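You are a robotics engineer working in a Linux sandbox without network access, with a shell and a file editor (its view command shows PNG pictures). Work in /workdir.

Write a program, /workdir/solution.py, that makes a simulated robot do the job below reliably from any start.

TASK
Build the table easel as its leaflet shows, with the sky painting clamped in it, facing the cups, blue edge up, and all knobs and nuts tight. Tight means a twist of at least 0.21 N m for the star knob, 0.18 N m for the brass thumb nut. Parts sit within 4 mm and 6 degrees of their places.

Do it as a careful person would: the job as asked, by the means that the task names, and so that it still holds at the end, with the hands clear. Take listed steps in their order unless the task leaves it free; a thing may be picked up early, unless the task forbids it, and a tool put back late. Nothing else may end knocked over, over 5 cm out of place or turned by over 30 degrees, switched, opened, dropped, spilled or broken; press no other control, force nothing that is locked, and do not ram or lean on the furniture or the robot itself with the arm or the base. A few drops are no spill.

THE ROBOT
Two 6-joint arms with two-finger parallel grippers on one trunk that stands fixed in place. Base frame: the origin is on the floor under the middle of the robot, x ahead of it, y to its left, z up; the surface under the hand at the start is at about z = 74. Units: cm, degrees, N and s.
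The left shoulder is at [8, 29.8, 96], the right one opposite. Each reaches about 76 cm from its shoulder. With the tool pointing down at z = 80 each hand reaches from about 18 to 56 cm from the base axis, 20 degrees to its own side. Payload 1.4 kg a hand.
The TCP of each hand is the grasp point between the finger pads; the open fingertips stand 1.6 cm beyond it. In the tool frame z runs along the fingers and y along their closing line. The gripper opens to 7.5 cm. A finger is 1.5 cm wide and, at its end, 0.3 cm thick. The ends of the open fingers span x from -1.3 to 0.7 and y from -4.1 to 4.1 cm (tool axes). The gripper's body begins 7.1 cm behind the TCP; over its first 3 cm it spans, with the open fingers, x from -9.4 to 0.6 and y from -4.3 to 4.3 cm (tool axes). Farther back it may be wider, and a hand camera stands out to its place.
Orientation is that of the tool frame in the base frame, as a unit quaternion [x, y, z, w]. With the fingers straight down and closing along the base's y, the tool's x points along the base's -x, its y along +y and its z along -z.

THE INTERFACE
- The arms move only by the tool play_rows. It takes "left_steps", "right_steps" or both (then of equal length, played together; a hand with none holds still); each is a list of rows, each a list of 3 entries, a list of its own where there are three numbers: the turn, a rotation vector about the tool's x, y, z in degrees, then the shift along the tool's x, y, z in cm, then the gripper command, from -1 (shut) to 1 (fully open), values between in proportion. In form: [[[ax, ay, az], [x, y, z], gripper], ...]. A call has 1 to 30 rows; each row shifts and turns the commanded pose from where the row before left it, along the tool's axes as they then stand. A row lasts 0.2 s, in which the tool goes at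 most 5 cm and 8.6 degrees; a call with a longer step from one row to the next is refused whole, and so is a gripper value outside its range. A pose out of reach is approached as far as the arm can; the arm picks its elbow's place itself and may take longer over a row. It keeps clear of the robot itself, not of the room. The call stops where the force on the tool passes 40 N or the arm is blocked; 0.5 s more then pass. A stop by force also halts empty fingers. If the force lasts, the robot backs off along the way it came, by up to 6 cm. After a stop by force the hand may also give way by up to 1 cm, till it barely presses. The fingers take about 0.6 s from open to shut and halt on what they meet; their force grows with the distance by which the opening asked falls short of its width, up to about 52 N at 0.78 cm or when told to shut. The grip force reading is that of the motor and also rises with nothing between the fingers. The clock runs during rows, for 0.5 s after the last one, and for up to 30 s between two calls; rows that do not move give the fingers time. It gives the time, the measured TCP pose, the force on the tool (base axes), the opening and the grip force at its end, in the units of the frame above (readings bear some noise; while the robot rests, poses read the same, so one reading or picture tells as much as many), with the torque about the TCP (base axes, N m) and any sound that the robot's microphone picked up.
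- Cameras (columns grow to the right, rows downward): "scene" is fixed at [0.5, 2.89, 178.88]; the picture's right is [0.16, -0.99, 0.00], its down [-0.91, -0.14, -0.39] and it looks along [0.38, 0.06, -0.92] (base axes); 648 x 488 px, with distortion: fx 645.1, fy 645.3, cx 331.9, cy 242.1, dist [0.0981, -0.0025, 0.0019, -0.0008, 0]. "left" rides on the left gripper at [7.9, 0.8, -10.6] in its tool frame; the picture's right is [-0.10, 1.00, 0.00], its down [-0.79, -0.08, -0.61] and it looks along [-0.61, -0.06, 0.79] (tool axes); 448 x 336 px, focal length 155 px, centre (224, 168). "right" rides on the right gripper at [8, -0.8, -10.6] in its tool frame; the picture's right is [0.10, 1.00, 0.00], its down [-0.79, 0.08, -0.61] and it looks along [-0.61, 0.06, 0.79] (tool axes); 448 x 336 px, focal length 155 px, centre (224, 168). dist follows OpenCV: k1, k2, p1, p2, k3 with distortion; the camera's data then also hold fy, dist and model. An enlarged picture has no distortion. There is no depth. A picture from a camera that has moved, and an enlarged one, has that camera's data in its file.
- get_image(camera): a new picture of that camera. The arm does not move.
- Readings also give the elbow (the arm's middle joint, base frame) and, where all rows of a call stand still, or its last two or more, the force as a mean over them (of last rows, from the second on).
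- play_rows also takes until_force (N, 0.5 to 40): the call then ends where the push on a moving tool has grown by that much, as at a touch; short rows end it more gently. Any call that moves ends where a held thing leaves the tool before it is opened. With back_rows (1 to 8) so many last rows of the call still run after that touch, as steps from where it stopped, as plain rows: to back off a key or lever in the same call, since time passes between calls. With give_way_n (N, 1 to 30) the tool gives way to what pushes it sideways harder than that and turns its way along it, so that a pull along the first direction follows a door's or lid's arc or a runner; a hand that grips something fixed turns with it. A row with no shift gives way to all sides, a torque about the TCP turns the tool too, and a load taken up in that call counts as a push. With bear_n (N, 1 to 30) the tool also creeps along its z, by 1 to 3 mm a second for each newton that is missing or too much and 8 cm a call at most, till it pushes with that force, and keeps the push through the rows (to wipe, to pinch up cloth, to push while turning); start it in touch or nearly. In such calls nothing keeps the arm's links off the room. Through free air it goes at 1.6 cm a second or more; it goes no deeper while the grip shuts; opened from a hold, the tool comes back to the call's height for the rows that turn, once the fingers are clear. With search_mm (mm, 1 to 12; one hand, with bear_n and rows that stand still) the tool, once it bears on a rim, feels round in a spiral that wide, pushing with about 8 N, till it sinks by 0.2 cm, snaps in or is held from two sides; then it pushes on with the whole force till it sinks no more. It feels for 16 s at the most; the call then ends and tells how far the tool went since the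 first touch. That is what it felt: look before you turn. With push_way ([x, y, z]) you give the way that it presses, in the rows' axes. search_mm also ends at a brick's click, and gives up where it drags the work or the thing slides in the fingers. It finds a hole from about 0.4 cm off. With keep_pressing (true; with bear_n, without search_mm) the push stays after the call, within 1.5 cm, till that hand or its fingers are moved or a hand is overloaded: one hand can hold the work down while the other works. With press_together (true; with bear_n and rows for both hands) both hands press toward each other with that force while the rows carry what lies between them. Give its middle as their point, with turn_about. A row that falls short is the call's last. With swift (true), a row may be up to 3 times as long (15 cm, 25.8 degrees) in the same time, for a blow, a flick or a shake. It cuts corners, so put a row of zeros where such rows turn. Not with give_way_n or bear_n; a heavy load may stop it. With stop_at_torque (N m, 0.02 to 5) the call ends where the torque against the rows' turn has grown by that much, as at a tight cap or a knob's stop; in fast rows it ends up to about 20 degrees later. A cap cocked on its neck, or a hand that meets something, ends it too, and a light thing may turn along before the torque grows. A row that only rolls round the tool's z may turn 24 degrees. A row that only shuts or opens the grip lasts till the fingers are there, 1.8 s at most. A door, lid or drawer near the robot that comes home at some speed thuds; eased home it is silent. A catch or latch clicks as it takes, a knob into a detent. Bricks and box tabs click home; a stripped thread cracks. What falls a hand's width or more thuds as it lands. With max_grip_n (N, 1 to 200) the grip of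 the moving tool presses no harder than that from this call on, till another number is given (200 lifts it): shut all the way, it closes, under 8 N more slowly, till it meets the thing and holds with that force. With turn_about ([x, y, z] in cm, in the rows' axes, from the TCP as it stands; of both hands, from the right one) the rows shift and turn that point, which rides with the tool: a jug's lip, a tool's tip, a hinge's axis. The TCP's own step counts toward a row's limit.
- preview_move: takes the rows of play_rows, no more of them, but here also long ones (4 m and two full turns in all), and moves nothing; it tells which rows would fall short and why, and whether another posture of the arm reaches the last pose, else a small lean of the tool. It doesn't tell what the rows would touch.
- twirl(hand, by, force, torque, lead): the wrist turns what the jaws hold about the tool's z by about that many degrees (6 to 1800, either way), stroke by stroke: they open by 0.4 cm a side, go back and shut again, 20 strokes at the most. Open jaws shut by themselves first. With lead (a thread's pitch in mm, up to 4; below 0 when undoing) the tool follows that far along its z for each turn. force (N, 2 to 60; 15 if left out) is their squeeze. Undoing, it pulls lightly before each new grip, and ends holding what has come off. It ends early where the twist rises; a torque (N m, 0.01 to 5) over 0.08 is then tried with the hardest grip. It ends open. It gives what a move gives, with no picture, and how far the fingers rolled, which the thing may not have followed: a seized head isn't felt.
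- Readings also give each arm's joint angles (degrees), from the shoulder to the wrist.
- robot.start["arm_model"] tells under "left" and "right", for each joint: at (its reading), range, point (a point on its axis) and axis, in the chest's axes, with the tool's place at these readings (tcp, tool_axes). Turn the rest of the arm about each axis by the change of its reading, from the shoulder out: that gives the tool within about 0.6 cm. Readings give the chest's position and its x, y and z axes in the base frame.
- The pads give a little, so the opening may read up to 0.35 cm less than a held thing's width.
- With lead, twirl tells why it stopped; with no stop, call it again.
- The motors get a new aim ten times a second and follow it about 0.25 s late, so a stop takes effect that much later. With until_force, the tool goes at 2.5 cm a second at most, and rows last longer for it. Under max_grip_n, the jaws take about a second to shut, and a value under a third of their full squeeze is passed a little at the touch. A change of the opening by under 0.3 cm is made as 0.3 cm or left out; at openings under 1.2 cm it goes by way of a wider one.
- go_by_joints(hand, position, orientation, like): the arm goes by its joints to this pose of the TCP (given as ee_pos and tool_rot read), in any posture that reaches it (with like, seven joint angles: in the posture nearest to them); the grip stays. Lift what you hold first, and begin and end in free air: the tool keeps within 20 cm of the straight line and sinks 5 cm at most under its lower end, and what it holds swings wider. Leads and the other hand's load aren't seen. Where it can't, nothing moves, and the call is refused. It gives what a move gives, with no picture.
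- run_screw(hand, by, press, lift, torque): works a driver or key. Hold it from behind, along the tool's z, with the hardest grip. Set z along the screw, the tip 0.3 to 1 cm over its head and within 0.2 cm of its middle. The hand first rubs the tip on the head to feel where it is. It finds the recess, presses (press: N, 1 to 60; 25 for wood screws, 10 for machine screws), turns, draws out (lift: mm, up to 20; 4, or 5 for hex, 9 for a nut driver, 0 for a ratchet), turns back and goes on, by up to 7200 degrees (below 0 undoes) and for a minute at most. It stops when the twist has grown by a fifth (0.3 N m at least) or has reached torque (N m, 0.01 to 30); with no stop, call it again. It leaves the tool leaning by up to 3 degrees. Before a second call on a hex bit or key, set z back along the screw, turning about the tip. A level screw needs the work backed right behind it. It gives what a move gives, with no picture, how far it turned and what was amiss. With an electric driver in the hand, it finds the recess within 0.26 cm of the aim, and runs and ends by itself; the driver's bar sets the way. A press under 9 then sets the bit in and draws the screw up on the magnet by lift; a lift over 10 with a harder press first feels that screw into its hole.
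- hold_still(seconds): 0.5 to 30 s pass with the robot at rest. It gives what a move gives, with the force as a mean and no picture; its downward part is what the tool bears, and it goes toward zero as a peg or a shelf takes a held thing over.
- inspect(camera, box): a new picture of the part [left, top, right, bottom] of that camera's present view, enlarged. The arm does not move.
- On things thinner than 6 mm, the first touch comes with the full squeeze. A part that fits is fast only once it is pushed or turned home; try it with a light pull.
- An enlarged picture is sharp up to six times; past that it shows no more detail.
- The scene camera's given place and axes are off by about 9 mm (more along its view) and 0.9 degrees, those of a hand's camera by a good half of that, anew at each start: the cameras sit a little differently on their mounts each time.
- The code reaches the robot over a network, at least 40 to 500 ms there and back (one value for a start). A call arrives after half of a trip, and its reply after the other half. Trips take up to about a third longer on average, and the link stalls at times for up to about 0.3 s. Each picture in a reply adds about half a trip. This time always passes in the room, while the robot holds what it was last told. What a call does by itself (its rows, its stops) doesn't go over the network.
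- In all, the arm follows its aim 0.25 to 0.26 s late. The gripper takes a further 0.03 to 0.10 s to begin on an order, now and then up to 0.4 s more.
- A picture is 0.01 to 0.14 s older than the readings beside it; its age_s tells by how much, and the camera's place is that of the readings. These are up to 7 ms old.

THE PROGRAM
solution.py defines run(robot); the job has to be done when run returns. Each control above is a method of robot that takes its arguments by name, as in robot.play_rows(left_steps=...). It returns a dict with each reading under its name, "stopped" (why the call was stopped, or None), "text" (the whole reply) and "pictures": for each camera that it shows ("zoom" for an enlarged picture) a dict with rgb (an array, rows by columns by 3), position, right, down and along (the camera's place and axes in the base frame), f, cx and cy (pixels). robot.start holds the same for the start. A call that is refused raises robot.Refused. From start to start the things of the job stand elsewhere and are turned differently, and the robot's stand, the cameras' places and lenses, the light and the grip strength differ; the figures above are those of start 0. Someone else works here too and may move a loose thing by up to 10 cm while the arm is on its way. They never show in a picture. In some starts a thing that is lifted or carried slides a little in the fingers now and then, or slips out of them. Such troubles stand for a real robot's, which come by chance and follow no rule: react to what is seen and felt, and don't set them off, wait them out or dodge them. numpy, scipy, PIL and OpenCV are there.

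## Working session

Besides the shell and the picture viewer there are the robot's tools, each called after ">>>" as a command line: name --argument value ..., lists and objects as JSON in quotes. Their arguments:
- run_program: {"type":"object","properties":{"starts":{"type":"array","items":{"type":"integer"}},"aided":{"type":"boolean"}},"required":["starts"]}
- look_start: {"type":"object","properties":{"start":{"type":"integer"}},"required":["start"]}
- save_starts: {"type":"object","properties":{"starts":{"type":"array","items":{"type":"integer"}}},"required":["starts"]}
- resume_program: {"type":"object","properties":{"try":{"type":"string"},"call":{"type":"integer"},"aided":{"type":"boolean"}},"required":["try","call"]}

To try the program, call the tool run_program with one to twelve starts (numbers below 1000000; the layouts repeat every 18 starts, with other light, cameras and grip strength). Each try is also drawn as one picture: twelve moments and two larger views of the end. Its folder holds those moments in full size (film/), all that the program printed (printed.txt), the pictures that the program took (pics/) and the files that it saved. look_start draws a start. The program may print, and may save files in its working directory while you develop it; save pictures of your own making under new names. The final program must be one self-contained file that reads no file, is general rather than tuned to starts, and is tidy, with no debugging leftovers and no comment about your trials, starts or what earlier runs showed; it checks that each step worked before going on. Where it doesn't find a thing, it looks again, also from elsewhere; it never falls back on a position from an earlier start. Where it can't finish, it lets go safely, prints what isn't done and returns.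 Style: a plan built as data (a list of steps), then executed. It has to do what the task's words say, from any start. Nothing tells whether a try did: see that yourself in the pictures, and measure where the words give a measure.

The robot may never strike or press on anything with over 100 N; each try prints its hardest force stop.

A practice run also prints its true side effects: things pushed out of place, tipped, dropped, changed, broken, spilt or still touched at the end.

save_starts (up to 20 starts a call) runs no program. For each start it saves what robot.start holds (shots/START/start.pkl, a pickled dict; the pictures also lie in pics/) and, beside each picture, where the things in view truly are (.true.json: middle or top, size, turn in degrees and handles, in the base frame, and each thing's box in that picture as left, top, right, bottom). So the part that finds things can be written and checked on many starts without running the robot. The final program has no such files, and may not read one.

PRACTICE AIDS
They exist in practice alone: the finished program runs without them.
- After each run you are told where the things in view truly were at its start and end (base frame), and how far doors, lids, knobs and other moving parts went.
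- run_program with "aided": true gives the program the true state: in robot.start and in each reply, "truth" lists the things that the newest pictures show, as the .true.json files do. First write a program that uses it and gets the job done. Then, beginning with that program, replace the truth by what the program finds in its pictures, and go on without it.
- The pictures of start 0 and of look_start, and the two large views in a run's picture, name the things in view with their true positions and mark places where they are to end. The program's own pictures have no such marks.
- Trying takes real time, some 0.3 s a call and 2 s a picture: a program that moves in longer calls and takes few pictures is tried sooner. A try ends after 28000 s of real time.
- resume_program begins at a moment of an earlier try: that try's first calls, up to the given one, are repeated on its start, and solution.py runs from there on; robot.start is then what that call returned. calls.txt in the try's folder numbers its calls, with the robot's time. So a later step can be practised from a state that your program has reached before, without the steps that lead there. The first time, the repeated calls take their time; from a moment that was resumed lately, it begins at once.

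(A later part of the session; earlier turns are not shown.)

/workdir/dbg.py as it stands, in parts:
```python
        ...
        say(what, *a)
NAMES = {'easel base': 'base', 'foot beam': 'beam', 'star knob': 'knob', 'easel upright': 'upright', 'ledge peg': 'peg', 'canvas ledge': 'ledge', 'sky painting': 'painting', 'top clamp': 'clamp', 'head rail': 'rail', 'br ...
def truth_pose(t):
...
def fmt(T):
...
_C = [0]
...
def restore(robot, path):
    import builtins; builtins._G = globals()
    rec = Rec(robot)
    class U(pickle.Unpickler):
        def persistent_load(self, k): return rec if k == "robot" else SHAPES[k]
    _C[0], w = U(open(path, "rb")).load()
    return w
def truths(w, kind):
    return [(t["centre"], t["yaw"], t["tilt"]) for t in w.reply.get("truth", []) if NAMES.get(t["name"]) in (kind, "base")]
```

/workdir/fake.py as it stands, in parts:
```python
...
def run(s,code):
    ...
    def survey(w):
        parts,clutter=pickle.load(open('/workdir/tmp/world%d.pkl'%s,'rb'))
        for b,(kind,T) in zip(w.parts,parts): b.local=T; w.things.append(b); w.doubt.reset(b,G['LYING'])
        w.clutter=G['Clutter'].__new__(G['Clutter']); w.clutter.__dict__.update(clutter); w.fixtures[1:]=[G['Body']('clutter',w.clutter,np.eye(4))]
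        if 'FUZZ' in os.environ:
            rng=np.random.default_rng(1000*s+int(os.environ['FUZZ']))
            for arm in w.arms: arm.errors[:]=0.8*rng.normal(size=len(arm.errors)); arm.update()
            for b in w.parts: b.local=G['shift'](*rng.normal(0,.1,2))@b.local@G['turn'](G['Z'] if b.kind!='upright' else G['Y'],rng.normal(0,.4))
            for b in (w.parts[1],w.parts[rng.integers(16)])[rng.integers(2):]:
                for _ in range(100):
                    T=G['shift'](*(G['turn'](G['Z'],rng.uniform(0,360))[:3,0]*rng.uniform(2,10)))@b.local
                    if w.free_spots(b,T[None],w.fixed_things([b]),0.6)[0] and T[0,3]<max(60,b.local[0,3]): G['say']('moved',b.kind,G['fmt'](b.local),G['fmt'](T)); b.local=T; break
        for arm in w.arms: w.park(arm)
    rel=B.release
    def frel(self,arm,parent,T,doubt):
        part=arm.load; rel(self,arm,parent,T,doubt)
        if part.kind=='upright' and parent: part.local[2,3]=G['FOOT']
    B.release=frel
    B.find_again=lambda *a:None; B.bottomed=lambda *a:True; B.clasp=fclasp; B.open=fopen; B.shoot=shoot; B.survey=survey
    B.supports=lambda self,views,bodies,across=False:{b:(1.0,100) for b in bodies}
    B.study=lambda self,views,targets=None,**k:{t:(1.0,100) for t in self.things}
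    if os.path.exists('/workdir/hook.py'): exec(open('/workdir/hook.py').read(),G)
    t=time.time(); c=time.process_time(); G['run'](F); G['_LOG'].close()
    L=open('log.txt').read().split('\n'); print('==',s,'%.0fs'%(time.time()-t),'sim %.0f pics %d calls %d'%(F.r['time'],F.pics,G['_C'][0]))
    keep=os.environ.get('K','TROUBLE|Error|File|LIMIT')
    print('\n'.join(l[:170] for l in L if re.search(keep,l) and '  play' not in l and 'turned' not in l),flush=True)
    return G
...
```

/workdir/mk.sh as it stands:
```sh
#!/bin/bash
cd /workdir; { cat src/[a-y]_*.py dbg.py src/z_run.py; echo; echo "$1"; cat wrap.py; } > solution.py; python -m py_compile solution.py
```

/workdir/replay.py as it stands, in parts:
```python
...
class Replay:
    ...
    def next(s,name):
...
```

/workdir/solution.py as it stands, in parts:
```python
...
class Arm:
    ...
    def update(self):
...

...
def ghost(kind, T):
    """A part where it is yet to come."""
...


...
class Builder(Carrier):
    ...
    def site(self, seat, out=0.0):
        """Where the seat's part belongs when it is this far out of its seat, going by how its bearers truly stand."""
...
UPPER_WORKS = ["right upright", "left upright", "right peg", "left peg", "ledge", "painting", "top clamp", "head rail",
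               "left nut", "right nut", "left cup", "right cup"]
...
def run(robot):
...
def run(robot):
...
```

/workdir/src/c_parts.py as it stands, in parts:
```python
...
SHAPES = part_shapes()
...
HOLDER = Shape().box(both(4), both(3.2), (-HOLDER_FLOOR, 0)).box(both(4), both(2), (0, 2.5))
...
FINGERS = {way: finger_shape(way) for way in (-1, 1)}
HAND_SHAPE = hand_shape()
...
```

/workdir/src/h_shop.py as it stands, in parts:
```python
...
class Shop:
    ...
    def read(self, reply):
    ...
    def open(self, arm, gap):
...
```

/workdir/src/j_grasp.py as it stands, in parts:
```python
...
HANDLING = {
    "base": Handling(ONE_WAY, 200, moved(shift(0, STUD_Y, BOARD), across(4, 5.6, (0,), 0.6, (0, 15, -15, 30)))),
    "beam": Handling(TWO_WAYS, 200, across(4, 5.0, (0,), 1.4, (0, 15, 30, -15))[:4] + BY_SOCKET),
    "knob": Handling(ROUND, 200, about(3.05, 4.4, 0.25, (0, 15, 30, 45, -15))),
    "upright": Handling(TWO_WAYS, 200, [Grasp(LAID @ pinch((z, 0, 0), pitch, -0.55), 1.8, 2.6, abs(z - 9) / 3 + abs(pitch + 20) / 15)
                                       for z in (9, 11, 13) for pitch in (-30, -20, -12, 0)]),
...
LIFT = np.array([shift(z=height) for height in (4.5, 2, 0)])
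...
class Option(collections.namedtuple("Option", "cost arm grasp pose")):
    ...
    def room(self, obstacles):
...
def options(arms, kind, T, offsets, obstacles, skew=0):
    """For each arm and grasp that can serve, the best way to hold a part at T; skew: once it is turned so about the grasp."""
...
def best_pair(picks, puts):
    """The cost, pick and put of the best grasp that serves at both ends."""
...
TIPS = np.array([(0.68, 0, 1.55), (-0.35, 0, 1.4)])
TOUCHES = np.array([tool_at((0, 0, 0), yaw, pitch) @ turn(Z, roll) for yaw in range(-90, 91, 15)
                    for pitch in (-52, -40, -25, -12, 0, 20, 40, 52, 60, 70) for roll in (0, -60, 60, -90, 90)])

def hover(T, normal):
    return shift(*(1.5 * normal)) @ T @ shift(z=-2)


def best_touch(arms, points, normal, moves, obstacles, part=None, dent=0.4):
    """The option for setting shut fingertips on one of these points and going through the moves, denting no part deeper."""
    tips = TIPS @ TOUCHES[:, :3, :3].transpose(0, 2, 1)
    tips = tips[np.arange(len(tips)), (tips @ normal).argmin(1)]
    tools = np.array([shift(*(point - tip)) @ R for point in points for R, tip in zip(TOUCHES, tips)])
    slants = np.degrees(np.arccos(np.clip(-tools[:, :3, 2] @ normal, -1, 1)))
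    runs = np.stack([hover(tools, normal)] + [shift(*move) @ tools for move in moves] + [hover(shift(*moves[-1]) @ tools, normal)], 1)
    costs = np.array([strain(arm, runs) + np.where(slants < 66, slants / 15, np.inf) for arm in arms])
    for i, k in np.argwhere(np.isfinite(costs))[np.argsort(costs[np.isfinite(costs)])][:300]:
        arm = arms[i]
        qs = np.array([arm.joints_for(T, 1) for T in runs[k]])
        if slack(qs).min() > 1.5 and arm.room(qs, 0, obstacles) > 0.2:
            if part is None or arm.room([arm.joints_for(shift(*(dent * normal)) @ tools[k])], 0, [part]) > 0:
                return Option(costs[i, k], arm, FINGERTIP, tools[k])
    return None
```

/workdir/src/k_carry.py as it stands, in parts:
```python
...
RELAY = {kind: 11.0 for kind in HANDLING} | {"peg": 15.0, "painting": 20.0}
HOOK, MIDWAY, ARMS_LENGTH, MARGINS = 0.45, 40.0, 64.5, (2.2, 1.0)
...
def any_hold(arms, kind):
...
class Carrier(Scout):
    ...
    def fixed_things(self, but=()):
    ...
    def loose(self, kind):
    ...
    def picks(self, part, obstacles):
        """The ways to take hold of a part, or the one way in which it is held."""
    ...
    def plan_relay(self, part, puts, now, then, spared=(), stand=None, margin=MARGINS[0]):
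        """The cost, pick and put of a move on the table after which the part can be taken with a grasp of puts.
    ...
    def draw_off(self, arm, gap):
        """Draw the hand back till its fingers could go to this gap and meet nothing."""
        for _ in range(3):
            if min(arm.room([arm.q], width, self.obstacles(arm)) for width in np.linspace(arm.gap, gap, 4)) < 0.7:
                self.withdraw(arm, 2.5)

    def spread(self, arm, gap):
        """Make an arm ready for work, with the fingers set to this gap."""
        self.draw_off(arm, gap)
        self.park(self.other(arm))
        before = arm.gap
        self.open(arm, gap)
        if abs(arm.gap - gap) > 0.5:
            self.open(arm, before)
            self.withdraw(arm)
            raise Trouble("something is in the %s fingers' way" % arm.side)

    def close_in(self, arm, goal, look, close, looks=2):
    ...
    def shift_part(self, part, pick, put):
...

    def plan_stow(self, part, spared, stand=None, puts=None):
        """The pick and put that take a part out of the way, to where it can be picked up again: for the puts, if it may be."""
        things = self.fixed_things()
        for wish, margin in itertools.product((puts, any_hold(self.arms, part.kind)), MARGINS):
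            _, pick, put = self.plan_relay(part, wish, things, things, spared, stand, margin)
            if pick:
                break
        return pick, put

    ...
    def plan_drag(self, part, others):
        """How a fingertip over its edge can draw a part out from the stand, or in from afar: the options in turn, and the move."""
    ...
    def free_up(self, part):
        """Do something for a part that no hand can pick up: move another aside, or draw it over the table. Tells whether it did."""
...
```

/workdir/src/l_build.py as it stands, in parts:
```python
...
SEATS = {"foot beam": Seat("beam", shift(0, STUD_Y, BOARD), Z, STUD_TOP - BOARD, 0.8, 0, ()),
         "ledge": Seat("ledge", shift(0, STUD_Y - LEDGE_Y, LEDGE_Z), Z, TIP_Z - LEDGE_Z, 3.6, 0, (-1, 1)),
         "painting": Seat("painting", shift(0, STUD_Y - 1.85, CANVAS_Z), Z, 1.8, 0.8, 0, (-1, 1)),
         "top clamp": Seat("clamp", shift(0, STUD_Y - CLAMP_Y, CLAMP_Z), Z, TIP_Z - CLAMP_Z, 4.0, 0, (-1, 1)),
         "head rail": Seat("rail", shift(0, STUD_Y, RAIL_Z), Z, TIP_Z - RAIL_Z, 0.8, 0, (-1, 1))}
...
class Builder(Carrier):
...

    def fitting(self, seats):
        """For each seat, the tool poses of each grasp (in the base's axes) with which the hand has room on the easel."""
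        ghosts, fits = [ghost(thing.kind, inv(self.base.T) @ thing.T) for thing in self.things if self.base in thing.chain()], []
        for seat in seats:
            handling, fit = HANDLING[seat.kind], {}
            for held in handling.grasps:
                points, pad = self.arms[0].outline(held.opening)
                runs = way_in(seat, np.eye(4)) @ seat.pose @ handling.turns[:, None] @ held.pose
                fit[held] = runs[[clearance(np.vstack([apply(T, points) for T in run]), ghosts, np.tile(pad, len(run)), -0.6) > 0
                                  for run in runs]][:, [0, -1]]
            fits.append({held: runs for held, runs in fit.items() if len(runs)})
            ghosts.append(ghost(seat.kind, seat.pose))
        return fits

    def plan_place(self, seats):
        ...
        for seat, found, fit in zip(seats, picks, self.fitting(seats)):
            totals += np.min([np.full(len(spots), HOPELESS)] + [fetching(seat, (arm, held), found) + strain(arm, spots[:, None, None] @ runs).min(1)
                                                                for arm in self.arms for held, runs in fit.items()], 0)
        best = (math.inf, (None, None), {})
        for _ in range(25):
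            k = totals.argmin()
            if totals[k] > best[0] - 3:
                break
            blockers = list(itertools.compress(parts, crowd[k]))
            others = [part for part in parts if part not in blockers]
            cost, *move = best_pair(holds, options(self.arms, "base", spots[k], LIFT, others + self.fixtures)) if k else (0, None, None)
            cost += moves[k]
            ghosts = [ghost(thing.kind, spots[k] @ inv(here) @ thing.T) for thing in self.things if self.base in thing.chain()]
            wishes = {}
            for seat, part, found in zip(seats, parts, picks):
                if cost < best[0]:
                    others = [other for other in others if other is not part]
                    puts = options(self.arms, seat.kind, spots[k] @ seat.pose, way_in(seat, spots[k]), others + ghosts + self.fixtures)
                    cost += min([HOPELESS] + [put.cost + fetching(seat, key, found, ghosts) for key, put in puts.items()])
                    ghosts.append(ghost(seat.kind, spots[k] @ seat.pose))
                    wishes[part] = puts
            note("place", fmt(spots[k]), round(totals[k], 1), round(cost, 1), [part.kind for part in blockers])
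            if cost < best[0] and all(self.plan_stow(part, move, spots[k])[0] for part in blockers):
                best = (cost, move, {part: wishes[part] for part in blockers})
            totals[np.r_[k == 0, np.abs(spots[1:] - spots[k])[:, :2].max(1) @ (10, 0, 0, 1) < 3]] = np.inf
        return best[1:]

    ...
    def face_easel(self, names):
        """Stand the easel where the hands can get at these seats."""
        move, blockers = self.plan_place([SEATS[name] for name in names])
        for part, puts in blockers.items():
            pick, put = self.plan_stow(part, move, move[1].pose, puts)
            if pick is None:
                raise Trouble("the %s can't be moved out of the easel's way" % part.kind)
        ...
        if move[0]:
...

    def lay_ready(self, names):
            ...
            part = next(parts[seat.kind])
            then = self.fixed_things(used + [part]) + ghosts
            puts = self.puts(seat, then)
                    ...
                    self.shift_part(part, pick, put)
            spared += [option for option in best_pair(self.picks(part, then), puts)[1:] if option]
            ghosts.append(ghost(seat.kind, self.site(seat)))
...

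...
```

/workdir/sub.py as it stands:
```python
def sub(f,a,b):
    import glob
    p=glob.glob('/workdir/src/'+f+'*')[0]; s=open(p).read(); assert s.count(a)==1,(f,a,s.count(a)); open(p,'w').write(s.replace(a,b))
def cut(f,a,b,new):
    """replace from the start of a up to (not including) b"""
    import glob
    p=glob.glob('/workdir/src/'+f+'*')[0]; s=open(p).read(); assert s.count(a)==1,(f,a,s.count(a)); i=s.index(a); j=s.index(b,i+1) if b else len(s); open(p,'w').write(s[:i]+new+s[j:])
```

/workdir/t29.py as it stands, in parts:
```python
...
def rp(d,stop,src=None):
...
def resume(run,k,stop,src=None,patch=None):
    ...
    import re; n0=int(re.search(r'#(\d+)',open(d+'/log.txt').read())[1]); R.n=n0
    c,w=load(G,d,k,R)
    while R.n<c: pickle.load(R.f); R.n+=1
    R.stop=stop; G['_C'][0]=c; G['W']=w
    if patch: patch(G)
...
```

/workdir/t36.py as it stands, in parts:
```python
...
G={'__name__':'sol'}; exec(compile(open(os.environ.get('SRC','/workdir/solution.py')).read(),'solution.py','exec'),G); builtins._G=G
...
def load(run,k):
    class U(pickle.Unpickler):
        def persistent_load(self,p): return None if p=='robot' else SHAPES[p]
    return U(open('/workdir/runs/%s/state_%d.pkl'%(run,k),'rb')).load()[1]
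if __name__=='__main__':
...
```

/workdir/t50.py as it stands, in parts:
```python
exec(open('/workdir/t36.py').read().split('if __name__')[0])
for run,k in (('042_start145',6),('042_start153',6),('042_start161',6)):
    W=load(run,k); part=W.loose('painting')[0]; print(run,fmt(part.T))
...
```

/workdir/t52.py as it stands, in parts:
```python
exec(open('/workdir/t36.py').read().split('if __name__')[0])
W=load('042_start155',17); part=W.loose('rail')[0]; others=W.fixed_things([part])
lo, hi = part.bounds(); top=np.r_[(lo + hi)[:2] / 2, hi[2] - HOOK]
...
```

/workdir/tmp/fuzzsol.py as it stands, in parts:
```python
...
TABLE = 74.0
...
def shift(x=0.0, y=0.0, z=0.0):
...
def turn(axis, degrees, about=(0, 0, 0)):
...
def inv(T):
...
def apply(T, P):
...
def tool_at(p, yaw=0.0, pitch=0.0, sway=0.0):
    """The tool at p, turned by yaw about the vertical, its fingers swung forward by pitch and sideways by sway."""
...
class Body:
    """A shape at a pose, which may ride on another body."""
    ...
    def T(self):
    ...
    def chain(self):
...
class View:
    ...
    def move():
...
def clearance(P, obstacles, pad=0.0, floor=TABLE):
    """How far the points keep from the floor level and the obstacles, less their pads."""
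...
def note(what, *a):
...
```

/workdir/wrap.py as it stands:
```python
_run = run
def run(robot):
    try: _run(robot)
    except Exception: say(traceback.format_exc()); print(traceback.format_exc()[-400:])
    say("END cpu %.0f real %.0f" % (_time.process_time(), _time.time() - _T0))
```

```bash
cd /workdir && cat > ed12.py <<'E'
from sub import *
cut('j_', 'TOUCHES = np.array(', 'def hover', '''TOUCHES = np.array([tool_at((0, 0, 0), yaw, pitch) @ turn(Z, roll) for pitch in (0, 12, 25, 33, 40, 46, 52, 60, 70)
                    for yaw in range(0, 360, 15 if pitch else 360) for roll in range(0, 360, 30 if pitch else 15)])


''')
cut('j_', '    for i, k in np.argwhere(np.isfinite(costs))', '        arm = arms[i]', '''    rough = np.vstack([HAND_SHAPE.corners[:8], FINGERS[-1].corners[8:], FINGERS[1].corners[8:]])
    for k in np.flatnonzero(np.isfinite(costs).any(0)):
        if clearance(np.vstack([apply(T, rough) for T in runs[k, 1:-1]]), obstacles) < 0.4:
            costs[:, k] = np.inf
    for i, k in np.argwhere(np.isfinite(costs))[np.argsort(costs[np.isfinite(costs)])][:400]:
''')
s=open('dbg.py').read()
s=s.replace('''    _C[0], w = U(open(path, "rb")).load()
''','''    _C[0], w = U(open(path, "rb")).load()
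    upgrade(w)
''')
s+='''def which(g):
    return next((h.grasps.index(g) for h in HANDLING.values() if g in h.grasps), -1)
def upgrade(w):
    if not hasattr(w, "holder"):
        p = w.parts[7]; w.holder = Body("holder", HOLDER, np.eye(4), p); w.fixtures.append(w.holder)
        if p.parent or abs(p.T[2, 3] - TABLE - 0.8) > 0.2: w.holder.parent = None; w.holder.local = shift(0, 0, 0)
    return w
'''
open('dbg.py','w').write(s)
s=open('fake.py').read()
s=s.replace("w.clutter,np.eye(4))]","w.clutter,np.eye(4)),w.holder]").replace("B.study=lambda self,views,targets=None,**k","B.seek=lambda *a,**k:None; B.study=lambda self,views,targets=None,**k")
open('fake.py','w').write(s)
s=open('t36.py').read()
s=s.replace("return U(open('/workdir/runs/%s/state_%d.pkl'%(run,k),'rb')).load()[1]","w=U(open('/workdir/runs/%s/state_%d.pkl'%(run,k),'rb')).load()[1]\n    return upgrade(w) if 'upgrade' in G else w")
open('t36.py','w').write(s)
s=open('t29.py').read()
s=s.replace("    c,w=load(G,d,k,R)\n","    c,w=load(G,d,k,R)\n    if 'upgrade' in G: G['upgrade'](w)\n")
open('t29.py','w').write(s)
E
python ed12.py && ./mk.sh && cat > t57.py <<'E'
from t36 import *
import time
W=load('042_start155',17); part=W.loose('rail')[0]; print(fmt(part.T),[ (b.kind,b.T[:2,3].round(1)) for b in W.things if b.parent is None])
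t=time.time(); steps,move=W.plan_drag(part,W.fixed_things([part])); print(time.time()-t,move,[ (s.arm.side,round(s.cost,1),fmt(s.pose)) for s in steps])
for k in (6,8):
    W=load('042_start155',k); part=W.loose('rail')[0]
    t=time.time(); steps,move=W.plan_drag(part,W.fixed_things([part])); print(k,time.time()-t,move,[ (s.arm.side,round(s.cost,1),fmt(s.pose)) for s in steps])
W=load('042_start145',15); part=W.loose('painting')[0]; t=time.time()
P=W.picks(part,W.fixed_things()); print(time.time()-t,fmt(part.T))
for k,o in P.items(): print(o.arm.side,which(o.grasp),round(o.cost,1),fmt(o.pose))
puts=W.puts(SEATS['painting'],W.fixed_things([part])); print([(o.arm.side,which(o.grasp),round(o.cost,1)) for o in puts.values()])
E
python t57.py
```

```text
[ 18.34 -11.78  74.  ] [ 0.   0.  83.9] [('base', array([36.2,  4.1])), ('rail', array([ 18.3, -11.8])), ('cup', array([ 44.9, -30. ])), ('cup', array([ 29. , -30.7])), ('nut', array([53.9, 22.1])), ('nut', array([ 23.8, -13.6]))]
2.280287265777588 [4.5 0.  0. ] [('right', np.float64(3.8), '[ 17.39 -11.71  76.07] [ 110.2 -110.2  -63.9]'), ('right', np.float64(3.8), '[ 21.89 -11.71  76.07] [ 110.2 -110.2  -63.9]')]
6 1.5476300716400146 [ 4.35 -1.16  0.  ] [('right', np.float64(3.2), '[ 17.22 -11.05  75.94] [  76.4 -132.4  -48.2]'), ('right', np.float64(3.2), '[ 21.57 -12.21  75.94] [  76.4 -132.4  -48.2]')]
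8 1.7843632698059082 [4.5 0.  0. ] [('right', np.float64(3.3), '[ 17.02 -11.37  75.94] [  91.2 -118.9  -43.3]'), ('right', np.float64(3.3), '[ 21.52 -11.37  75.94] [  91.2 -118.9  -43.3]')]
0.07742762565612793 [ 60.24 -15.95  74.8 ] [  0.    0.  -88.7]
right 11 11.9 [ 61.61 -16.14  74.8 ] [  -0.    -0.  -106.7]
right 17 11.5 [ 62.76 -16.29  74.8 ] [  -0.    -0.  -106.7]
right 8 10.6 [ 60.37 -15.97  74.8 ] [  -0.    -0.  -106.7]
right 16 8.5 [ 62.73 -16.29  74.8 ] [  -0.    -0.  -106.7]
[('left', 0, np.float64(0.8)), ('left', 12, np.float64(1.1)), ('left', 13, np.float64(0.6)), ('left', 14, np.float64(0.9))]
```

```bash
cd /workdir && cat allfake.sh; time K='TROUBLE|Error|File|LIMIT|shift|touch|sweep|built' ./allfake.sh 1 11 13 8
```

```text
export OMP_NUM_THREADS=1; cd /workdir; L="${@:-0 1 2 3 4 5 6 7 8 9 10 11 12 13 14 15 16 17}"; echo $L | tr ' ' '\n' | xargs -P 2 -I{} sh -c 'python fake.py {} > tmp/f{}.txt 2>&1'; for s in $L; do cat tmp/f$s.txt | uniq -f2 | head -${N:-12}; done
The easel is built.
== 1 71s sim 1441 pics 356 calls 524
 397 #151 shift clamp left 7 [ 48. -21.  74.] [  0.   0. -60.]
 427 #162 shift base right 1 [40.  2. 74.] [  0.   0. -60.]
 474 #176 shift ledge left 7 [51.  9. 74.] [  0.   0. -60.]
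The easel is built.
== 11 190s sim 1654 pics 404 calls 590
 374 #149 shift nut left 0 [42.  0. 74.] [  0.   0. -15.]
 406 #160 touch rail right [ 17.06 -10.45  75.94] [  76.4 -132.4  -48.2] [[0.0, -0.0, 0.0], [4.8, -2.7, 0.0]]
 434 #168 shift clamp right 1 [ 33. -21.  74.] [  0.   0. -15.]
 467 #180 shift nut right 0 [48.  6. 74.] [ 0.  0. 45.]
 496 #191 shift base left 0 [36.  4. 74.] [  0.   0. -70.]
 534 #204 shift peg left 0 [21.  0. 74.] [ 0.  0. 15.]
 568 #216 shift cup right 5 [ 48. -33.  74.] [ -0.  -0. -90.]
 873 #298 shift ledge left 14 [48. 36. 74.] [  0.   0. -60.]
The easel is built.
== 13 108s sim 1463 pics 356 calls 529
 373 #149 shift base left 1 [36.  2. 74.] [  0.   0. -60.]
 410 #161 shift ledge left 6 [48. 42. 74.] [0. 0. 0.]
 797 #277 shift clamp right 22 [27. 27. 74.] [ -0.  -0. -90.]
Stopped, because no hand can bring the nut to its seat. Not done: mount right nut; tighten right nut; mount left cup; mount right cup.
== 8 102s sim 1087 pics 289 calls 389
 361 #145 shift base left 0 [40. 14. 74.] [  0.   0. -60.]
 997 #368 TROUBLE mount no hand can bring the nut to its seat
real	4m44.514s
user	7m31.163s
sys	0m1.611s
```

```bash
cd /workdir && grep -v "  play\|turned\|align\|seen\|down\|entry" tmp/fake8/log.txt | sed -n '1,200p' | cut -c1-150 | tail -62
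```

```text
 361 #145 place [38.  2. 74.] [  0.   0. -80.] 56.8 77.3 ['clamp']
 361 #145 place [38.  6. 74.] [  0.   0. -60.] 57.1 75.8 ['clamp']
 361 #145 place [38.  6. 74.] [  0.   0. -80.] 57.2 74.0 ['clamp']
 361 #145 place [40. 12. 74.] [  0.   0. -50.] 57.3 78.9 ['clamp']
 361 #145 place [36. 20. 74.] [  0.   0. -50.] 57.4 70.2 ['upright']
 361 #145 place [36. 10. 74.] [  0.   0. -60.] 57.5 75.4 ['clamp']
 361 #145 place [40. 18. 74.] [  0.   0. -60.] 57.6 78.7 ['upright']
 361 #145 shift base left 0 [40. 14. 74.] [  0.   0. -60.]
 378 #151 lifted [0. 0. 0.] [0. 0. 0.]
 389 #156 STEP 8 gather  cpu 70
 389 #156 STEP 9 lay_ready  cpu 71
 389 #156 relay nut inf inf
 389 #156 STEP 10 mount right upright cpu 78
 389 #156 choose upright 3.6 left 2
 404 #162 lifted [-0.  0. -0.] [0. 0. 0.]
 412 #164 watch 1.5 [50.44 -3.15 94.74] [-41.5 155.1   7.3] [ -4.65 -20.9   22.42]
 436 #170 seated right upright [0. 0. 0.] [0. 0. 0.] 1.0 1.0 []
 436 #170 STEP 11 mount left upright cpu 79
 436 #170 choose upright 5.2 left 2
 464 #178 lifted [-0.  0. -0.] [0. 0. 0.]
 488 #184 seated left upright [0. 0. 0.] [0. 0. 0.] 1.0 1.0 []
 488 #184 STEP 12 mount right peg cpu 80
 488 #184 choose peg 3.4 left 0
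 512 #191 lifted [-0.  0.  0.] [0. 0. 0.]
 550 #200 seated right peg [-0.   0.  -0.2] [ 0. -0. 90.] 1.0 1.0 []
 550 #200 STEP 13 mount left peg cpu 83
 550 #200 choose peg 11.1 left 1
 571 #207 lifted [-0.  0.  0.] [0. 0. 0.]
 607 #215 seated left peg [ 0.   0.  -0.2] [ 0. -0. 90.] 1.0 1.0 []
 607 #215 STEP 14 mount ledge cpu 85
 607 #215 choose ledge 3.8 left 2
 628 #222 lifted [ 0.  0. -0.] [0. 0. 0.]
 675 #240 seated ledge [ 0.   0.  -0.2] [0. 0. 0.] 1.0 1.0 []
 675 #240 STEP 15 mount painting cpu 86
 675 #240 choose painting 3.5 left 12
 696 #247 lifted [-0.  0.  0.] [0. 0. 0.]
 721 #255 seated painting [ 0.   0.  -0.2] [0. 0. 0.] 1.0 1.0 []
 721 #255 STEP 16 mount top clamp cpu 87
 721 #255 choose clamp 4.4 left 15
 740 #262 lifted [0. 0. 0.] [0. 0. 0.]
 764 #270 seated top clamp [ 0.   0.  -0.2] [0. 0. 0.] 1.0 1.0 []
 764 #270 STEP 17 mount head rail cpu 88
 764 #270 choose rail 2.1 left 3
 781 #276 lifted [0. 0. 0.] [0. 0. 0.]
 803 #284 seated head rail [ 0.   0.  -0.2] [0. 0. 0.] 1.0 1.0 []
 803 #284 STEP 18 mount left nut cpu 88
 803 #284 choose nut 1.9 left 2
 821 #290 lifted [0. 0. 0.] [0. 0. 0.]
 839 #296 seated left nut [0.  0.  0.6] [ 0.  0. 45.] 1.0 1.0 []
 839 #296 STEP 19 tighten left nut cpu 89
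 839 #296 stroke left [-0.32  0.    1.97] [  0. 145.   0.] 470.0 340.0
 995 #367 tight left nut []
 997 #368 STEP 20 mount right nut cpu 90
 997 #368 TROUBLE mount no hand can bring the nut to its seat
 997 #368 TROUBLE mount no hand can bring the nut to its seat
1044 #379 TROUBLE mount no hand can bring the nut to its seat
1044 #379 TROUBLE mount no hand can bring the nut to its seat
1044 #379 TROUBLE mount no hand can bring the nut to its seat
1087 #389 TROUBLE mount no hand can bring the nut to its seat
1087 #389 TROUBLE mount no hand can bring the nut to its seat
1087 #389 TROUBLE mount no hand can bring the nut to its seat
1087 #389 END cpu 101 real 102
```

```bash
cd /workdir && cat > t58.py <<'E'
from t36 import *
import time
def loadf(d,k):
    class U(pickle.Unpickler):
        def persistent_load(self,p): return None if p=='robot' else SHAPES[p]
    return U(open('/workdir/tmp/%s/state_%d.pkl'%(d,k),'rb')).load()[1]
W=load('042_start152',10)
print([(b.kind,b.T[:2,3].round(1)) for b in W.things if b.parent is None], fmt(W.holder.T))
for part in W.loose('nut'):
    print(fmt(part.T),[(o.arm.side,which(o.grasp),round(o.cost,1)) for o in W.picks(part,W.fixed_things()).values()],[(o.arm.side,which(o.grasp),round(o.cost,1)) for o in W.picks(part,W.fixtures).values()],[(o.arm.side,which(o.grasp),round(o.cost,1)) for o in W.picks(part,W.fixtures[:2]).values()])
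E
python t58.py; cat top.py | head -30
```

```text
[('base', array([39.9, 16.1])), ('ledge', array([36.6, 44.8])), ('clamp', array([ 44.5, -10.5])), ('upright', array([33.6, 33.4])), ('upright', array([27.4, 38.2])), ('rail', array([27.2, -8. ])), ('painting', array([ 54.9, -14.9])), ('cup', array([ 31.7, -23.1])), ('cup', array([ 35.6, -14.9])), ('nut', array([51.3, -0.1])), ('peg', array([51.6, 49.9])), ('peg', array([61.1, 26.7])), ('nut', array([56.2,  1.9]))] [ 54.86 -14.94  74.8 ] [  0.    0.  -69.9]
[51.26 -0.09 74.  ] [ 0.  0. -0.] [('left', 4, np.float64(7.1)), ('right', 4, np.float64(5.4)), ('left', 5, np.float64(5.2)), ('right', 5, np.float64(4.6)), ('left', 1, np.float64(0.5)), ('left', 2, np.float64(0.5)), ('left', 0, np.float64(0.3)), ('right', 2, np.float64(0.3)), ('right', 1, np.float64(0.2)), ('right', 0, np.float64(0.2))] [('left', 4, np.float64(6.0)), ('right', 4, np.float64(5.4)), ('right', 5, np.float64(3.5)), ('left', 5, np.float64(2.4)), ('left', 2, np.float64(0.0)), ('right', 2, np.float64(0.0)), ('left', 1, np.float64(0.0)), ('right', 1, np.float64(0.0)), ('left', 0, np.float64(0.0)), ('right', 0, np.float64(0.0))] [('left', 4, np.float64(6.0)), ('right', 4, np.float64(5.4)), ('right', 5, np.float64(3.2)), ('left', 5, np.float64(2.4)), ('left', 2, np.float64(0.0)), ('right', 2, np.float64(0.0)), ('left', 1, np.float64(0.0)), ('right', 1, np.float64(0.0)), ('left', 0, np.float64(0.0)), ('right', 0, np.float64(0.0))]
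[56.25  1.87 74.  ] [ 0.  0. -0.] [('right', 2, np.float64(3.0)), ('left', 2, np.float64(1.1)), ('left', 0, np.float64(0.9)), ('right', 1, np.float64(0.2)), ('left', 1, np.float64(0.2))] [('left', 5, np.float64(6.7)), ('left', 0, np.float64(0.9)), ('right', 2, np.float64(0.0)), ('right', 1, np.float64(0.0)), ('left', 2, np.float64(0.0)), ('left', 1, np.float64(0.0))] [('left', 5, np.float64(6.7)), ('left', 0, np.float64(0.9)), ('right', 2, np.float64(0.0)), ('right', 1, np.float64(0.0)), ('left', 2, np.float64(0.0)), ('left', 1, np.float64(0.0))]
"""top.py layout[:upto] ... : top views of the fake world when the run has ended"""
import sys,os,cv2,numpy as np
import fake
def top(G,extra=()):
    w=G['W']; S=6; im=np.full((85*S,135*S,3),235,np.uint8)
    def px(P): return np.c_[(65-P[:,1])*S,(85-P[:,0])*S].astype(np.int32)
    h=w.clutter.filled.sum(2)
    for (i,j) in np.argwhere(w.clutter.table>0):
        p=px(w.clutter.GRID[i,j][None])[0]; c=(215,235,215) if h[i,j]==0 else (int(255-h[i,j]*6),int(170-h[i,j]*6),int(170-h[i,j]*6))
        cv2.rectangle(im,tuple(int(x) for x in p-S//2),tuple(int(x) for x in p+S//2),c,-1)
    for b in w.fixtures[:1]+w.things+[b for a in w.arms for b in a.bodies()]+list(extra):
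        for *_,c in b.shape.solids:
            cv2.polylines(im,[cv2.convexHull(px(G['apply'](b.T,c)))],True,(150,150,150) if b.kind in('robot','lens') else (0,0,160) if b.parent is None else (0,110,0),1,cv2.LINE_AA)
        if b.kind not in('robot','lens') and b.parent is None: cv2.putText(im,b.kind,tuple(int(x) for x in px(b.T[None,:3,3])[0]),0,.4,(0,0,0),1)
    for y in range(-60,61,20): cv2.putText(im,str(y),((65-y)*S,12),0,.4,(0,0,0),1)
    for x in range(20,81,20): cv2.putText(im,str(x),(0,(85-x)*S),0,.4,(0,0,0),1)
    return im
if __name__=='__main__':
    code=open('/workdir/solution.py').read(); ims=[]
    for a in sys.argv[1:]:
        s,*u=a.split(':'); os.environ['UPTO']=u[0] if u else '99'; G=fake.run(int(s),code); ims.append(top(G)); cv2.putText(ims[-1],a,(20,60),0,1,(0,0,0),2)
    if len(ims)%2: ims.append(ims[0]*0)
    cv2.imwrite('/workdir/tmp/a.png',np.vstack([np.hstack(ims[k:k+2]) for k in range(0,len(ims),2)]))
```

```bash
cd /workdir && grep "place" tmp/fake8/log.txt | cut -c1-100 | head -30; cat > t59.py <<'E'
import os,fake,numpy as np
os.environ['UPTO']='8'
G=fake.run(8,open('/workdir/solution.py').read()); globals().update({k:v for k,v in G.items() if not k.startswith('__')})
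seat=SEATS['right nut']; print(fmt(W.base.T))
for obs in ([],W.fixtures,W.fixed_things()):
    print([(o.arm.side,which(o.grasp),round(o.cost,1)) for o in W.puts(seat,obs).values()])
gh=[ghost(SEATS[n].kind,W.site(SEATS[n])) for n in UPPER_WORKS[:9]]
for k in range(1,10): print(UPPER_WORKS[k-1],[(o.arm.side,which(o.grasp),round(o.cost,1)) for o in W.puts(seat,gh[:k]).values()])
E
python t59.py
```

```text
 361 #145 place [40. 14. 74.] [  0.   0. -60.] 44.4 70.2 []
 361 #145 place [40. 16. 74.] [  0.   0. -50.] 45.6 70.5 []
 361 #145 place [40. 12. 74.] [  0.   0. -70.] 45.7 78.8 []
 361 #145 place [36. 14. 74.] [  0.   0. -60.] 45.8 73.2 []
 361 #145 place [36. 12. 74.] [  0.   0. -70.] 47.0 74.6 []
 361 #145 place [36. 16. 74.] [  0.   0. -50.] 47.7 70.7 []
 361 #145 place [36. 12. 74.] [  0.   0. -50.] 48.3 71.1 []
 361 #145 place [44. 14. 74.] [  0.   0. -60.] 49.2 72.4 []
 361 #145 place [40. 16. 74.] [  0.   0. -70.] 49.3 72.1 []
 361 #145 place [44. 16. 74.] [  0.   0. -50.] 49.4 73.5 []
 361 #145 place [36. 16. 74.] [  0.   0. -70.] 51.8 71.6 []
 361 #145 place [38. 12. 74.] [  0.   0. -80.] 52.4 72.7 []
 361 #145 place [44. 16. 74.] [  0.   0. -70.] 55.3 73.8 []
 361 #145 place [40.  6. 74.] [  0.   0. -70.] 55.6 77.4 ['clamp']
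 361 #145 place [40. 20. 74.] [  0.   0. -50.] 55.7 71.4 ['upright']
 361 #145 place [40. 10. 74.] [  0.   0. -60.] 56.0 76.9 ['clamp']
 361 #145 place [36.  8. 74.] [  0.   0. -70.] 56.3 76.8 ['clamp']
 361 #145 place [42. 12. 74.] [  0.   0. -80.] 56.4 71.9 []
 361 #145 place [38.  2. 74.] [  0.   0. -80.] 56.8 77.3 ['clamp']
 361 #145 place [38.  6. 74.] [  0.   0. -60.] 57.1 75.8 ['clamp']
 361 #145 place [38.  6. 74.] [  0.   0. -80.] 57.2 74.0 ['clamp']
 361 #145 place [40. 12. 74.] [  0.   0. -50.] 57.3 78.9 ['clamp']
 361 #145 place [36. 20. 74.] [  0.   0. -50.] 57.4 70.2 ['upright']
 361 #145 place [36. 10. 74.] [  0.   0. -60.] 57.5 75.4 ['clamp']
 361 #145 place [40. 18. 74.] [  0.   0. -60.] 57.6 78.7 ['upright']
The easel is built.
== 8 70s sim 389 pics 82 calls 156

[40. 14. 74.] [  0.   0. -60.]
[('left', 0, np.float64(2.2)), ('left', 1, np.float64(0.1)), ('left', 2, np.float64(0.1)), ('right', 2, np.float64(2.8))]
[('left', 0, np.float64(2.2)), ('left', 1, np.float64(0.1)), ('left', 2, np.float64(0.1)), ('right', 2, np.float64(2.8))]
[('left', 0, np.float64(2.2)), ('left', 1, np.float64(0.1)), ('left', 2, np.float64(0.1)), ('right', 2, np.float64(2.8))]
right upright [('left', 0, np.float64(2.2)), ('left', 1, np.float64(0.1)), ('left', 2, np.float64(0.1)), ('right', 2, np.float64(2.8))]
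left upright [('left', 0, np.float64(2.2)), ('left', 1, np.float64(0.1)), ('left', 2, np.float64(0.1)), ('right', 2, np.float64(2.8))]
right peg [('left', 0, np.float64(2.2)), ('left', 1, np.float64(0.1)), ('left', 2, np.float64(0.1)), ('right', 2, np.float64(2.8))]
left peg [('left', 0, np.float64(2.2)), ('left', 1, np.float64(0.1)), ('left', 2, np.float64(0.1)), ('right', 2, np.float64(2.8))]
ledge [('left', 0, np.float64(2.2)), ('left', 1, np.float64(0.1)), ('left', 2, np.float64(0.1)), ('right', 2, np.float64(2.8))]
painting [('left', 0, np.float64(2.2)), ('left', 1, np.float64(0.1)), ('left', 2, np.float64(0.1)), ('right', 2, np.float64(2.8))]
top clamp [('left', 0, np.float64(2.2)), ('left', 1, np.float64(0.1)), ('left', 2, np.float64(0.1)), ('right', 2, np.float64(2.8))]
head rail [('left', 0, np.float64(2.2)), ('left', 1, np.float64(0.1)), ('left', 2, np.float64(0.1)), ('right', 2, np.float64(2.8))]
left nut [('left', 0, np.float64(2.2)), ('left', 1, np.float64(0.1)), ('left', 2, np.float64(0.1)), ('right', 2, np.float64(2.8))]
```

```bash
cd /workdir && cat >> t59.py <<'E'
import pickle
part=W.loose('nut')[1]; print(fmt(part.T))
used=[p for p in W.things if p.parent is None and p.kind not in('base','cup')]
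then=W.fixed_things(used)+gh; now=W.fixed_things()
print('then',[(o.arm.side,which(o.grasp),round(o.cost,1)) for o in W.picks(part,then).values()])
print('now',[(o.arm.side,which(o.grasp),round(o.cost,1)) for o in W.picks(part,now).values()])
bt=G['best_turn']
def b2(arm,held,kind,T,offs,obs):
    r=bt(arm,held,kind,T,offs,obs); print(arm.side,which(held),T[:2,3].round(0),round(r.cost,1),end=' | '); return r
P=W.puts(seat,then); pk=W.picks(part,now); W.picks=lambda *a:pk
G['best_turn']=b2
print(W.plan_relay(part,P,now,then)[0])
E
python t59.py | tail -4 | cut -c1-3000
```

```text
[55.95  1.81 74.  ] [ 0.  0. -0.]
then [('left', 5, np.float64(6.0)), ('left', 0, np.float64(4.8)), ('left', 1, np.float64(3.0)), ('left', 2, np.float64(0.9)), ('right', 2, np.float64(0.0)), ('right', 1, np.float64(0.0))]
now [('right', 2, np.float64(3.8)), ('left', 2, np.float64(3.0)), ('left', 0, np.float64(1.0)), ('right', 1, np.float64(0.2)), ('left', 1, np.float64(0.2))]
left 1 [57.  0.] 0.2 | left 1 [57.  0.] 3.4 | left 1 [57.  3.] 0.3 | left 1 [57.  3.] 3.3 | left 1 [54.  0.] 1.1 | left 1 [54.  0.] 0.5 | left 1 [51.  0.] 0.9 | left 1 [51.  0.] 0.7 | left 1 [57. -3.] inf | left 1 [57.  9.] 0.6 | left 1 [57.  9.] inf | left 1 [51. 18.] 0.8 | left 1 [51. 18.] 3.4 | 2.862514064970325
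```

```bash
cd /workdir && cat > t59.py <<'E'
import os,fake,numpy as np
os.environ['UPTO']='19'
G=fake.run(8,open('/workdir/solution.py').read()); globals().update({k:v for k,v in G.items() if not k.startswith('__')})
seat=SEATS['right nut']; print(fmt(W.base.T),[(b.kind,b.T[:2,3].round(1)) for b in W.things if b.parent is None],fmt(W.holder.T))
def sh(t,d): print(t,[(o.arm.side,which(o.grasp),round(float(o.cost),1)) for o in d.values()])
part=W.loose('nut')[0]; now=W.fixed_things()
sh('puts',W.puts(seat,W.fixed_things([part]))); sh('picks',W.picks(part,now))
for b in now: sh(b.kind,W.picks(part,[b]))
E
python t59.py | tail -24 | cut -c1-300
```

```text
== 8 73s sim 997 pics 263 calls 368

[40. 14. 74.] [  0.   0. -60.] [('base', array([40., 14.])), ('cup', array([ 31.4, -22.8])), ('cup', array([ 35.2, -14.7])), ('nut', array([59.4, 13.8]))] [ 54.27 -14.78  74.8 ] [  0.    0.  -69.7]
puts [('left', 0, 2.2), ('left', 1, 0.1), ('left', 2, 0.1), ('right', 2, 2.8)]
picks []
base [('left', 5, 6.0), ('left', 2, 0.4), ('left', 1, 0.0), ('left', 0, 0.0)]
beam [('left', 5, 6.5), ('left', 2, 0.2), ('left', 1, 0.2), ('left', 0, 0.0)]
ledge [('left', 5, 6.5), ('left', 2, 0.2), ('left', 1, 0.2), ('left', 0, 0.1)]
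clamp [('left', 5, 6.5), ('left', 2, 0.6), ('left', 1, 0.4), ('left', 0, 0.0)]
upright [('left', 5, 4.8), ('left', 2, 0.6), ('left', 1, 0.2), ('left', 0, 0.0)]
upright [('left', 5, 6.5), ('left', 2, 0.2), ('left', 1, 0.2), ('left', 0, 0.0)]
rail [('left', 5, 6.5), ('left', 2, 0.6), ('left', 1, 0.5), ('left', 0, 0.4)]
painting [('left', 5, 5.2), ('left', 2, 0.4), ('left', 1, 0.0), ('left', 0, 0.0)]
cup [('left', 5, 4.8), ('left', 2, 0.0), ('left', 1, 0.0), ('left', 0, 0.0)]
cup [('left', 5, 4.8), ('left', 2, 0.0), ('left', 1, 0.0), ('left', 0, 0.0)]
knob [('left', 5, 4.8), ('left', 2, 0.0), ('left', 1, 0.0), ('left', 0, 0.0)]
knob [('left', 5, 6.5), ('left', 2, 0.0), ('left', 1, 0.0), ('left', 0, 0.0)]
nut [('left', 5, 4.8), ('left', 2, 0.0), ('left', 1, 0.0), ('left', 0, 0.0)]
nut [('left', 5, 4.8), ('left', 1, 0.8), ('left', 2, 0.6), ('left', 0, 0.0)]
peg [('left', 5, 4.8), ('left', 2, 0.0), ('left', 1, 0.0), ('left', 0, 0.0)]
peg [('left', 5, 4.8), ('left', 2, 0.0), ('left', 1, 0.0), ('left', 0, 0.0)]
robot [('left', 5, 4.8), ('left', 2, 0.0), ('left', 1, 0.0), ('left', 0, 0.0)]
clutter [('left', 1, 1.6), ('left', 2, 0.4)]
holder [('left', 5, 4.8), ('left', 2, 0.0), ('left', 1, 0.0), ('left', 0, 0.0)]
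```

```bash
cd /workdir && cat > ed13.py <<'E'
from sub import *
cut('l_', '            then = self.fixed_things(used + [part]) + ghosts', '            spared += ', '''            for _ in range(3):
                now, then = self.fixed_things(), self.fixed_things(used + [part]) + ghosts
                puts, later = self.puts(seat, then), self.picks(part, then)
                direct = best_pair(later, puts)[0]
                cost, pick, put = self.plan_relay(part, puts * (direct > RELAY[seat.kind]) and puts, now, then, spared)
                break
''')
cut('l_', '            for _ in range(3):\n                now, then', '            spared += ', '''            for _ in range(3):
                now, then = self.fixed_things(), self.fixed_things(used + [part]) + ghosts
                puts, later = self.puts(seat, then), self.picks(part, then)
                direct = best_pair(later, puts)[0]
                if direct < RELAY[seat.kind]:
                    break
                cost, pick, put = self.plan_relay(part, puts, now, then, spared)
                if not (pick or later):
                    cost, pick, put = self.plan_relay(part, any_hold(self.arms, seat.kind), now, then, spared, margin=MARGINS[1])
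                note("relay", seat.kind, round(direct, 1), round(cost, 1))
                if cost + RELAY[seat.kind] - 2 < direct:
                    self.shift_part(part, pick, put)
                if pick or later or not self.free_up(part):
                    break
''')
sub('k_', '''    def plan_stow(self, part, spared, stand=None, puts=None):''', '''    def plan_stow(self, part, spared, stand=None, puts=None, ghosts=()):''')
sub('k_', 'self.plan_relay(part, wish, things, things, spared, stand, margin)', 'self.plan_relay(part, wish, things, [*things, *ghosts], spared, stand, margin)')
sub('l_', '''    def fitting(self, seats):''', '''    def easel_at(self, T):
        """What is built so far, with its base at T."""
        return [ghost(thing.kind, T @ inv(self.base.T) @ thing.T) for thing in self.things if self.base in thing.chain()]

    def fitting(self, seats):''')
sub('l_', 'ghosts, fits = [ghost(thing.kind, inv(self.base.T) @ thing.T) for thing in self.things if self.base in thing.chain()], []', 'ghosts, fits = self.easel_at(np.eye(4)), []')
cut('l_', '            blockers = list(itertools.compress(parts, crowd[k]))', '            for seat, part, found in zip(seats, parts, picks):\n                if cost', '''            ghosts, wishes = self.easel_at(spots[k]), {}
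            cut_off = [k and found and not self.picks(part, parts + ghosts + self.fixtures) for part, found in zip(parts, picks)]
            blockers = list(itertools.compress(parts, crowd[k] | np.array(cut_off, bool)))
            others = [part for part in parts if part not in blockers]
            cost, *move = best_pair(holds, options(self.arms, "base", spots[k], LIFT, others + self.fixtures)) if k else (0, None, None)
            cost += moves[k]
''')
sub('l_', 'pick, put = self.plan_stow(part, move, move[1].pose, puts)', 'pick, put = self.plan_stow(part, move, move[1].pose, puts, self.easel_at(move[1].pose))')
sub('l_', 'all(self.plan_stow(part, move, spots[k])[0] for part in blockers)', 'all(self.plan_stow(part, move, spots[k], ghosts=self.easel_at(spots[k]))[0] for part in blockers)')
E
python ed13.py; grep -n "cut_off" -B8 -A18 src/l_build.py | sed -n 1,40p
```

```text
146-            totals += np.min([np.full(len(spots), HOPELESS)] + [fetching(seat, (arm, held), found) + strain(arm, spots[:, None, None] @ runs).min(1)
147-                                                                for arm in self.arms for held, runs in fit.items()], 0)
148-        best = (math.inf, (None, None), {})
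149-        for _ in range(25):
150-            k = totals.argmin()
151-            if totals[k] > best[0] - 3:
152-                break
153-            ghosts, wishes = self.easel_at(spots[k]), {}
154:            cut_off = [k and found and not self.picks(part, parts + ghosts + self.fixtures) for part, found in zip(parts, picks)]
155:            blockers = list(itertools.compress(parts, crowd[k] | np.array(cut_off, bool)))
156-            others = [part for part in parts if part not in blockers]
157-            cost, *move = best_pair(holds, options(self.arms, "base", spots[k], LIFT, others + self.fixtures)) if k else (0, None, None)
158-            cost += moves[k]
159-            for seat, part, found in zip(seats, parts, picks):
160-                if cost < best[0]:
161-                    others = [other for other in others if other is not part]
162-                    puts = options(self.arms, seat.kind, spots[k] @ seat.pose, way_in(seat, spots[k]), others + ghosts + self.fixtures)
163-                    cost += min([HOPELESS] + [put.cost + fetching(seat, key, found, ghosts) for key, put in puts.items()])
164-                    ghosts.append(ghost(seat.kind, spots[k] @ seat.pose))
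165-                    wishes[part] = puts
166-            note("place", fmt(spots[k]), round(totals[k], 1), round(cost, 1), [part.kind for part in blockers])
167-            if cost < best[0] and all(self.plan_stow(part, move, spots[k], ghosts=self.easel_at(spots[k]))[0] for part in blockers):
168-                best = (cost, move, {part: wishes[part] for part in blockers})
169-            totals[np.r_[k == 0, np.abs(spots[1:] - spots[k])[:, :2].max(1) @ (10, 0, 0, 1) < 3]] = np.inf
170-        return best[1:]
171-
172-    def gather(self):
173-        """Bring the parts that lie under the stand or too far off to where a hand can take them."""
```

```bash
cd /workdir && cat > ed13.py <<'E'
from sub import *
sub('l_','cut_off = [k and found and not self.picks(part, parts + ghosts + self.fixtures) for part, found in zip(parts, picks)]','cut_off = [bool(k and found) and all(option.room(ghosts) < 0.5 for option in found.values()) for found in picks]')
sub('l_','crowd[k] | np.array(cut_off, bool)','crowd[k] | cut_off')
E
python ed13.py; ./mk.sh; time K='TROUBLE|Error|File|LIMIT|shift|touch|sweep|built' ./allfake.sh 8 9 12 14 15 16
```

```text
The easel is built.
== 8 112s sim 1319 pics 349 calls 490
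 361 #145 shift upright left 3 [24.1  16.22 74.9 ] [ -29.6  110.4 -110.4]
 392 #156 shift base left 0 [40. 20. 74.] [  0.   0. -50.]
The easel is built.
== 9 113s sim 1478 pics 363 calls 539
 377 #149 shift clamp right 16 [ 54. -15.  74.] [ -0.  -0. -90.]
 415 #162 shift base left 1 [40. -4. 74.] [  0.   0. -90.]
 453 #175 shift peg left 7 [48. 15. 74.] [  0.   0. -15.]
The easel is built.
== 12 98s sim 1453 pics 379 calls 542
  10 #2 shift beam left 4 [30. 51. 74.] [0. 0. 0.]
 384 #155 shift nut left 0 [33.  0. 74.] [  0.   0. -45.]
 413 #166 shift nut left 1 [51. 42. 74.] [ 0.  0. 30.]
 445 #177 shift base left 0 [40. 14. 74.] [  0.   0. -50.]
 475 #188 shift ledge left 6 [42. 51. 74.] [0. 0. 0.]
 502 #199 shift clamp right 0 [ 36. -12.  74.] [  0.   0. -45.]
The easel is built.
== 14 95s sim 1455 pics 356 calls 529
 366 #146 shift base left 0 [36.  4. 74.] [  0.   0. -70.]
 406 #160 shift rail right 17 [ 24. -21.  74.] [  0.   0. -75.]
 704 #241 shift ledge left 14 [39. 30. 74.] [  0.   0. -60.]
The easel is built.
== 15 110s sim 1440 pics 361 calls 531
 390 #151 shift clamp right 1 [ 48. -24.  74.] [  0.   0. -30.]
 422 #163 shift base left 1 [40.  0. 74.] [  0.   0. -80.]
 459 #175 shift ledge left 6 [48. 42. 74.] [0. 0. 0.]
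1342 #505 TROUBLE mount there is no free way for the right arm
The easel is built.
== 16 109s sim 1422 pics 365 calls 533
 364 #147 shift upright left 3 [18.1  19.22 74.9 ] [ -29.6  110.4 -110.4]
 396 #158 shift base left 0 [38. 18. 74.] [  0.   0. -50.]
 424 #169 shift ledge left 6 [45. 48. 74.] [0. 0. 0.]
 452 #180 shift nut left 2 [ 36. -18.  74.] [  0.   0. -15.]
real	5m21.527s
user	10m32.246s
sys	0m2.275s
```

```bash
cd /workdir && grep -B6 -A6 TROUBLE tmp/fake15/log.txt | cut -c1-150; cat > t60.py <<'E'
from t29 import *
import resource
d='/workdir/runs/042_start153'; G=rp(d,10**9,'/workdir/tmp/sol042.py'); R=Replay(d,31)
try: G['run'](R)
except BaseException as e: print(type(e))
print(resource.getrusage(resource.RUSAGE_SELF).ru_maxrss/1024)
E
python t60.py | tail -2; free -m; grep END runs/042_*/log.txt
```

```text
1335 #502   play r 14  [ 44.1  -30.76  79.31] F [-0.1, -0.4, -0.6] M [0.01, 0.0, 0.01] gap 5.8 
1335 #502 align [0. 0. 0.] [-0.  0.  0.]
1339 #503   play r 15  [ 44.1  -30.76  77.22] F [-0.1, -0.4, -0.6] M [0.01, 0.0, 0.01] gap 5.8 
1340 #504   play r 1 {'max_grip_n': 25} [ 44.1  -30.76  77.22] F [-0.1, -0.4, -0.6] M [0.01, 0.0, 0.01] gap 4.2 
1342 #505   play r 7  [ 44.1  -30.76  81.72] F [-0.1, -0.4, -0.6] M [0.01, 0.0, 0.01] gap 4.2 
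1342 #505 lifted [0. 0. 0.] [0. 0. 0.]
1342 #505 TROUBLE mount there is no free way for the right arm
1342 #505 choose cup 1.4 right -1
1349 #506   play r 30  [ 30.79 -19.17  99.04] F [-0.1, -0.4, -0.6] M [0.01, 0.0, 0.01] gap 4.2 
1353 #507   play r 17  [34.46  6.13 80.42] F [-0.1, -0.4, -0.6] M [0.01, 0.0, 0.01] gap 4.2 
1353 #507 watch 0.83 [47.57 21.18 96.21] [ 81.  140.4 -14.3] [ 7.87 24.99 27.53]
1359 #508   play l 23  [47.57 21.18 96.21] F [0.1, 0.5, 0.6] M [0.03, -0.01, 0.01] gap 3.9000000000000004 
1359 #508 seen 2.2 [0.  0.  2.2] [-0. -0. -0.] [40.  0. 74.] [  0.   0. -80.]
<class 'replay.End'>
504.74609375
               total        used        free      shared  buff/cache   available
Mem:            3984         397        3346          13         509        3586
Swap:              0           0           0
runs/042_start144/log.txt:2835 #1301 END cpu 297 real 3109
runs/042_start145/log.txt:3292 #1607 END cpu 421 real 3107
runs/042_start152/log.txt:2607 #1205 END cpu 399 real 3225
runs/042_start153/log.txt:3039 #1579 END cpu 429 real 3599
runs/042_start155/log.txt:1884 #854 END cpu 413 real 2475
runs/042_start157/log.txt:1451 #707 END cpu 215 real 1923
runs/042_start160/log.txt:2537 #1290 END cpu 309 real 3072
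runs/042_start161/log.txt:2445 #1317 END cpu 310 real 3024
```

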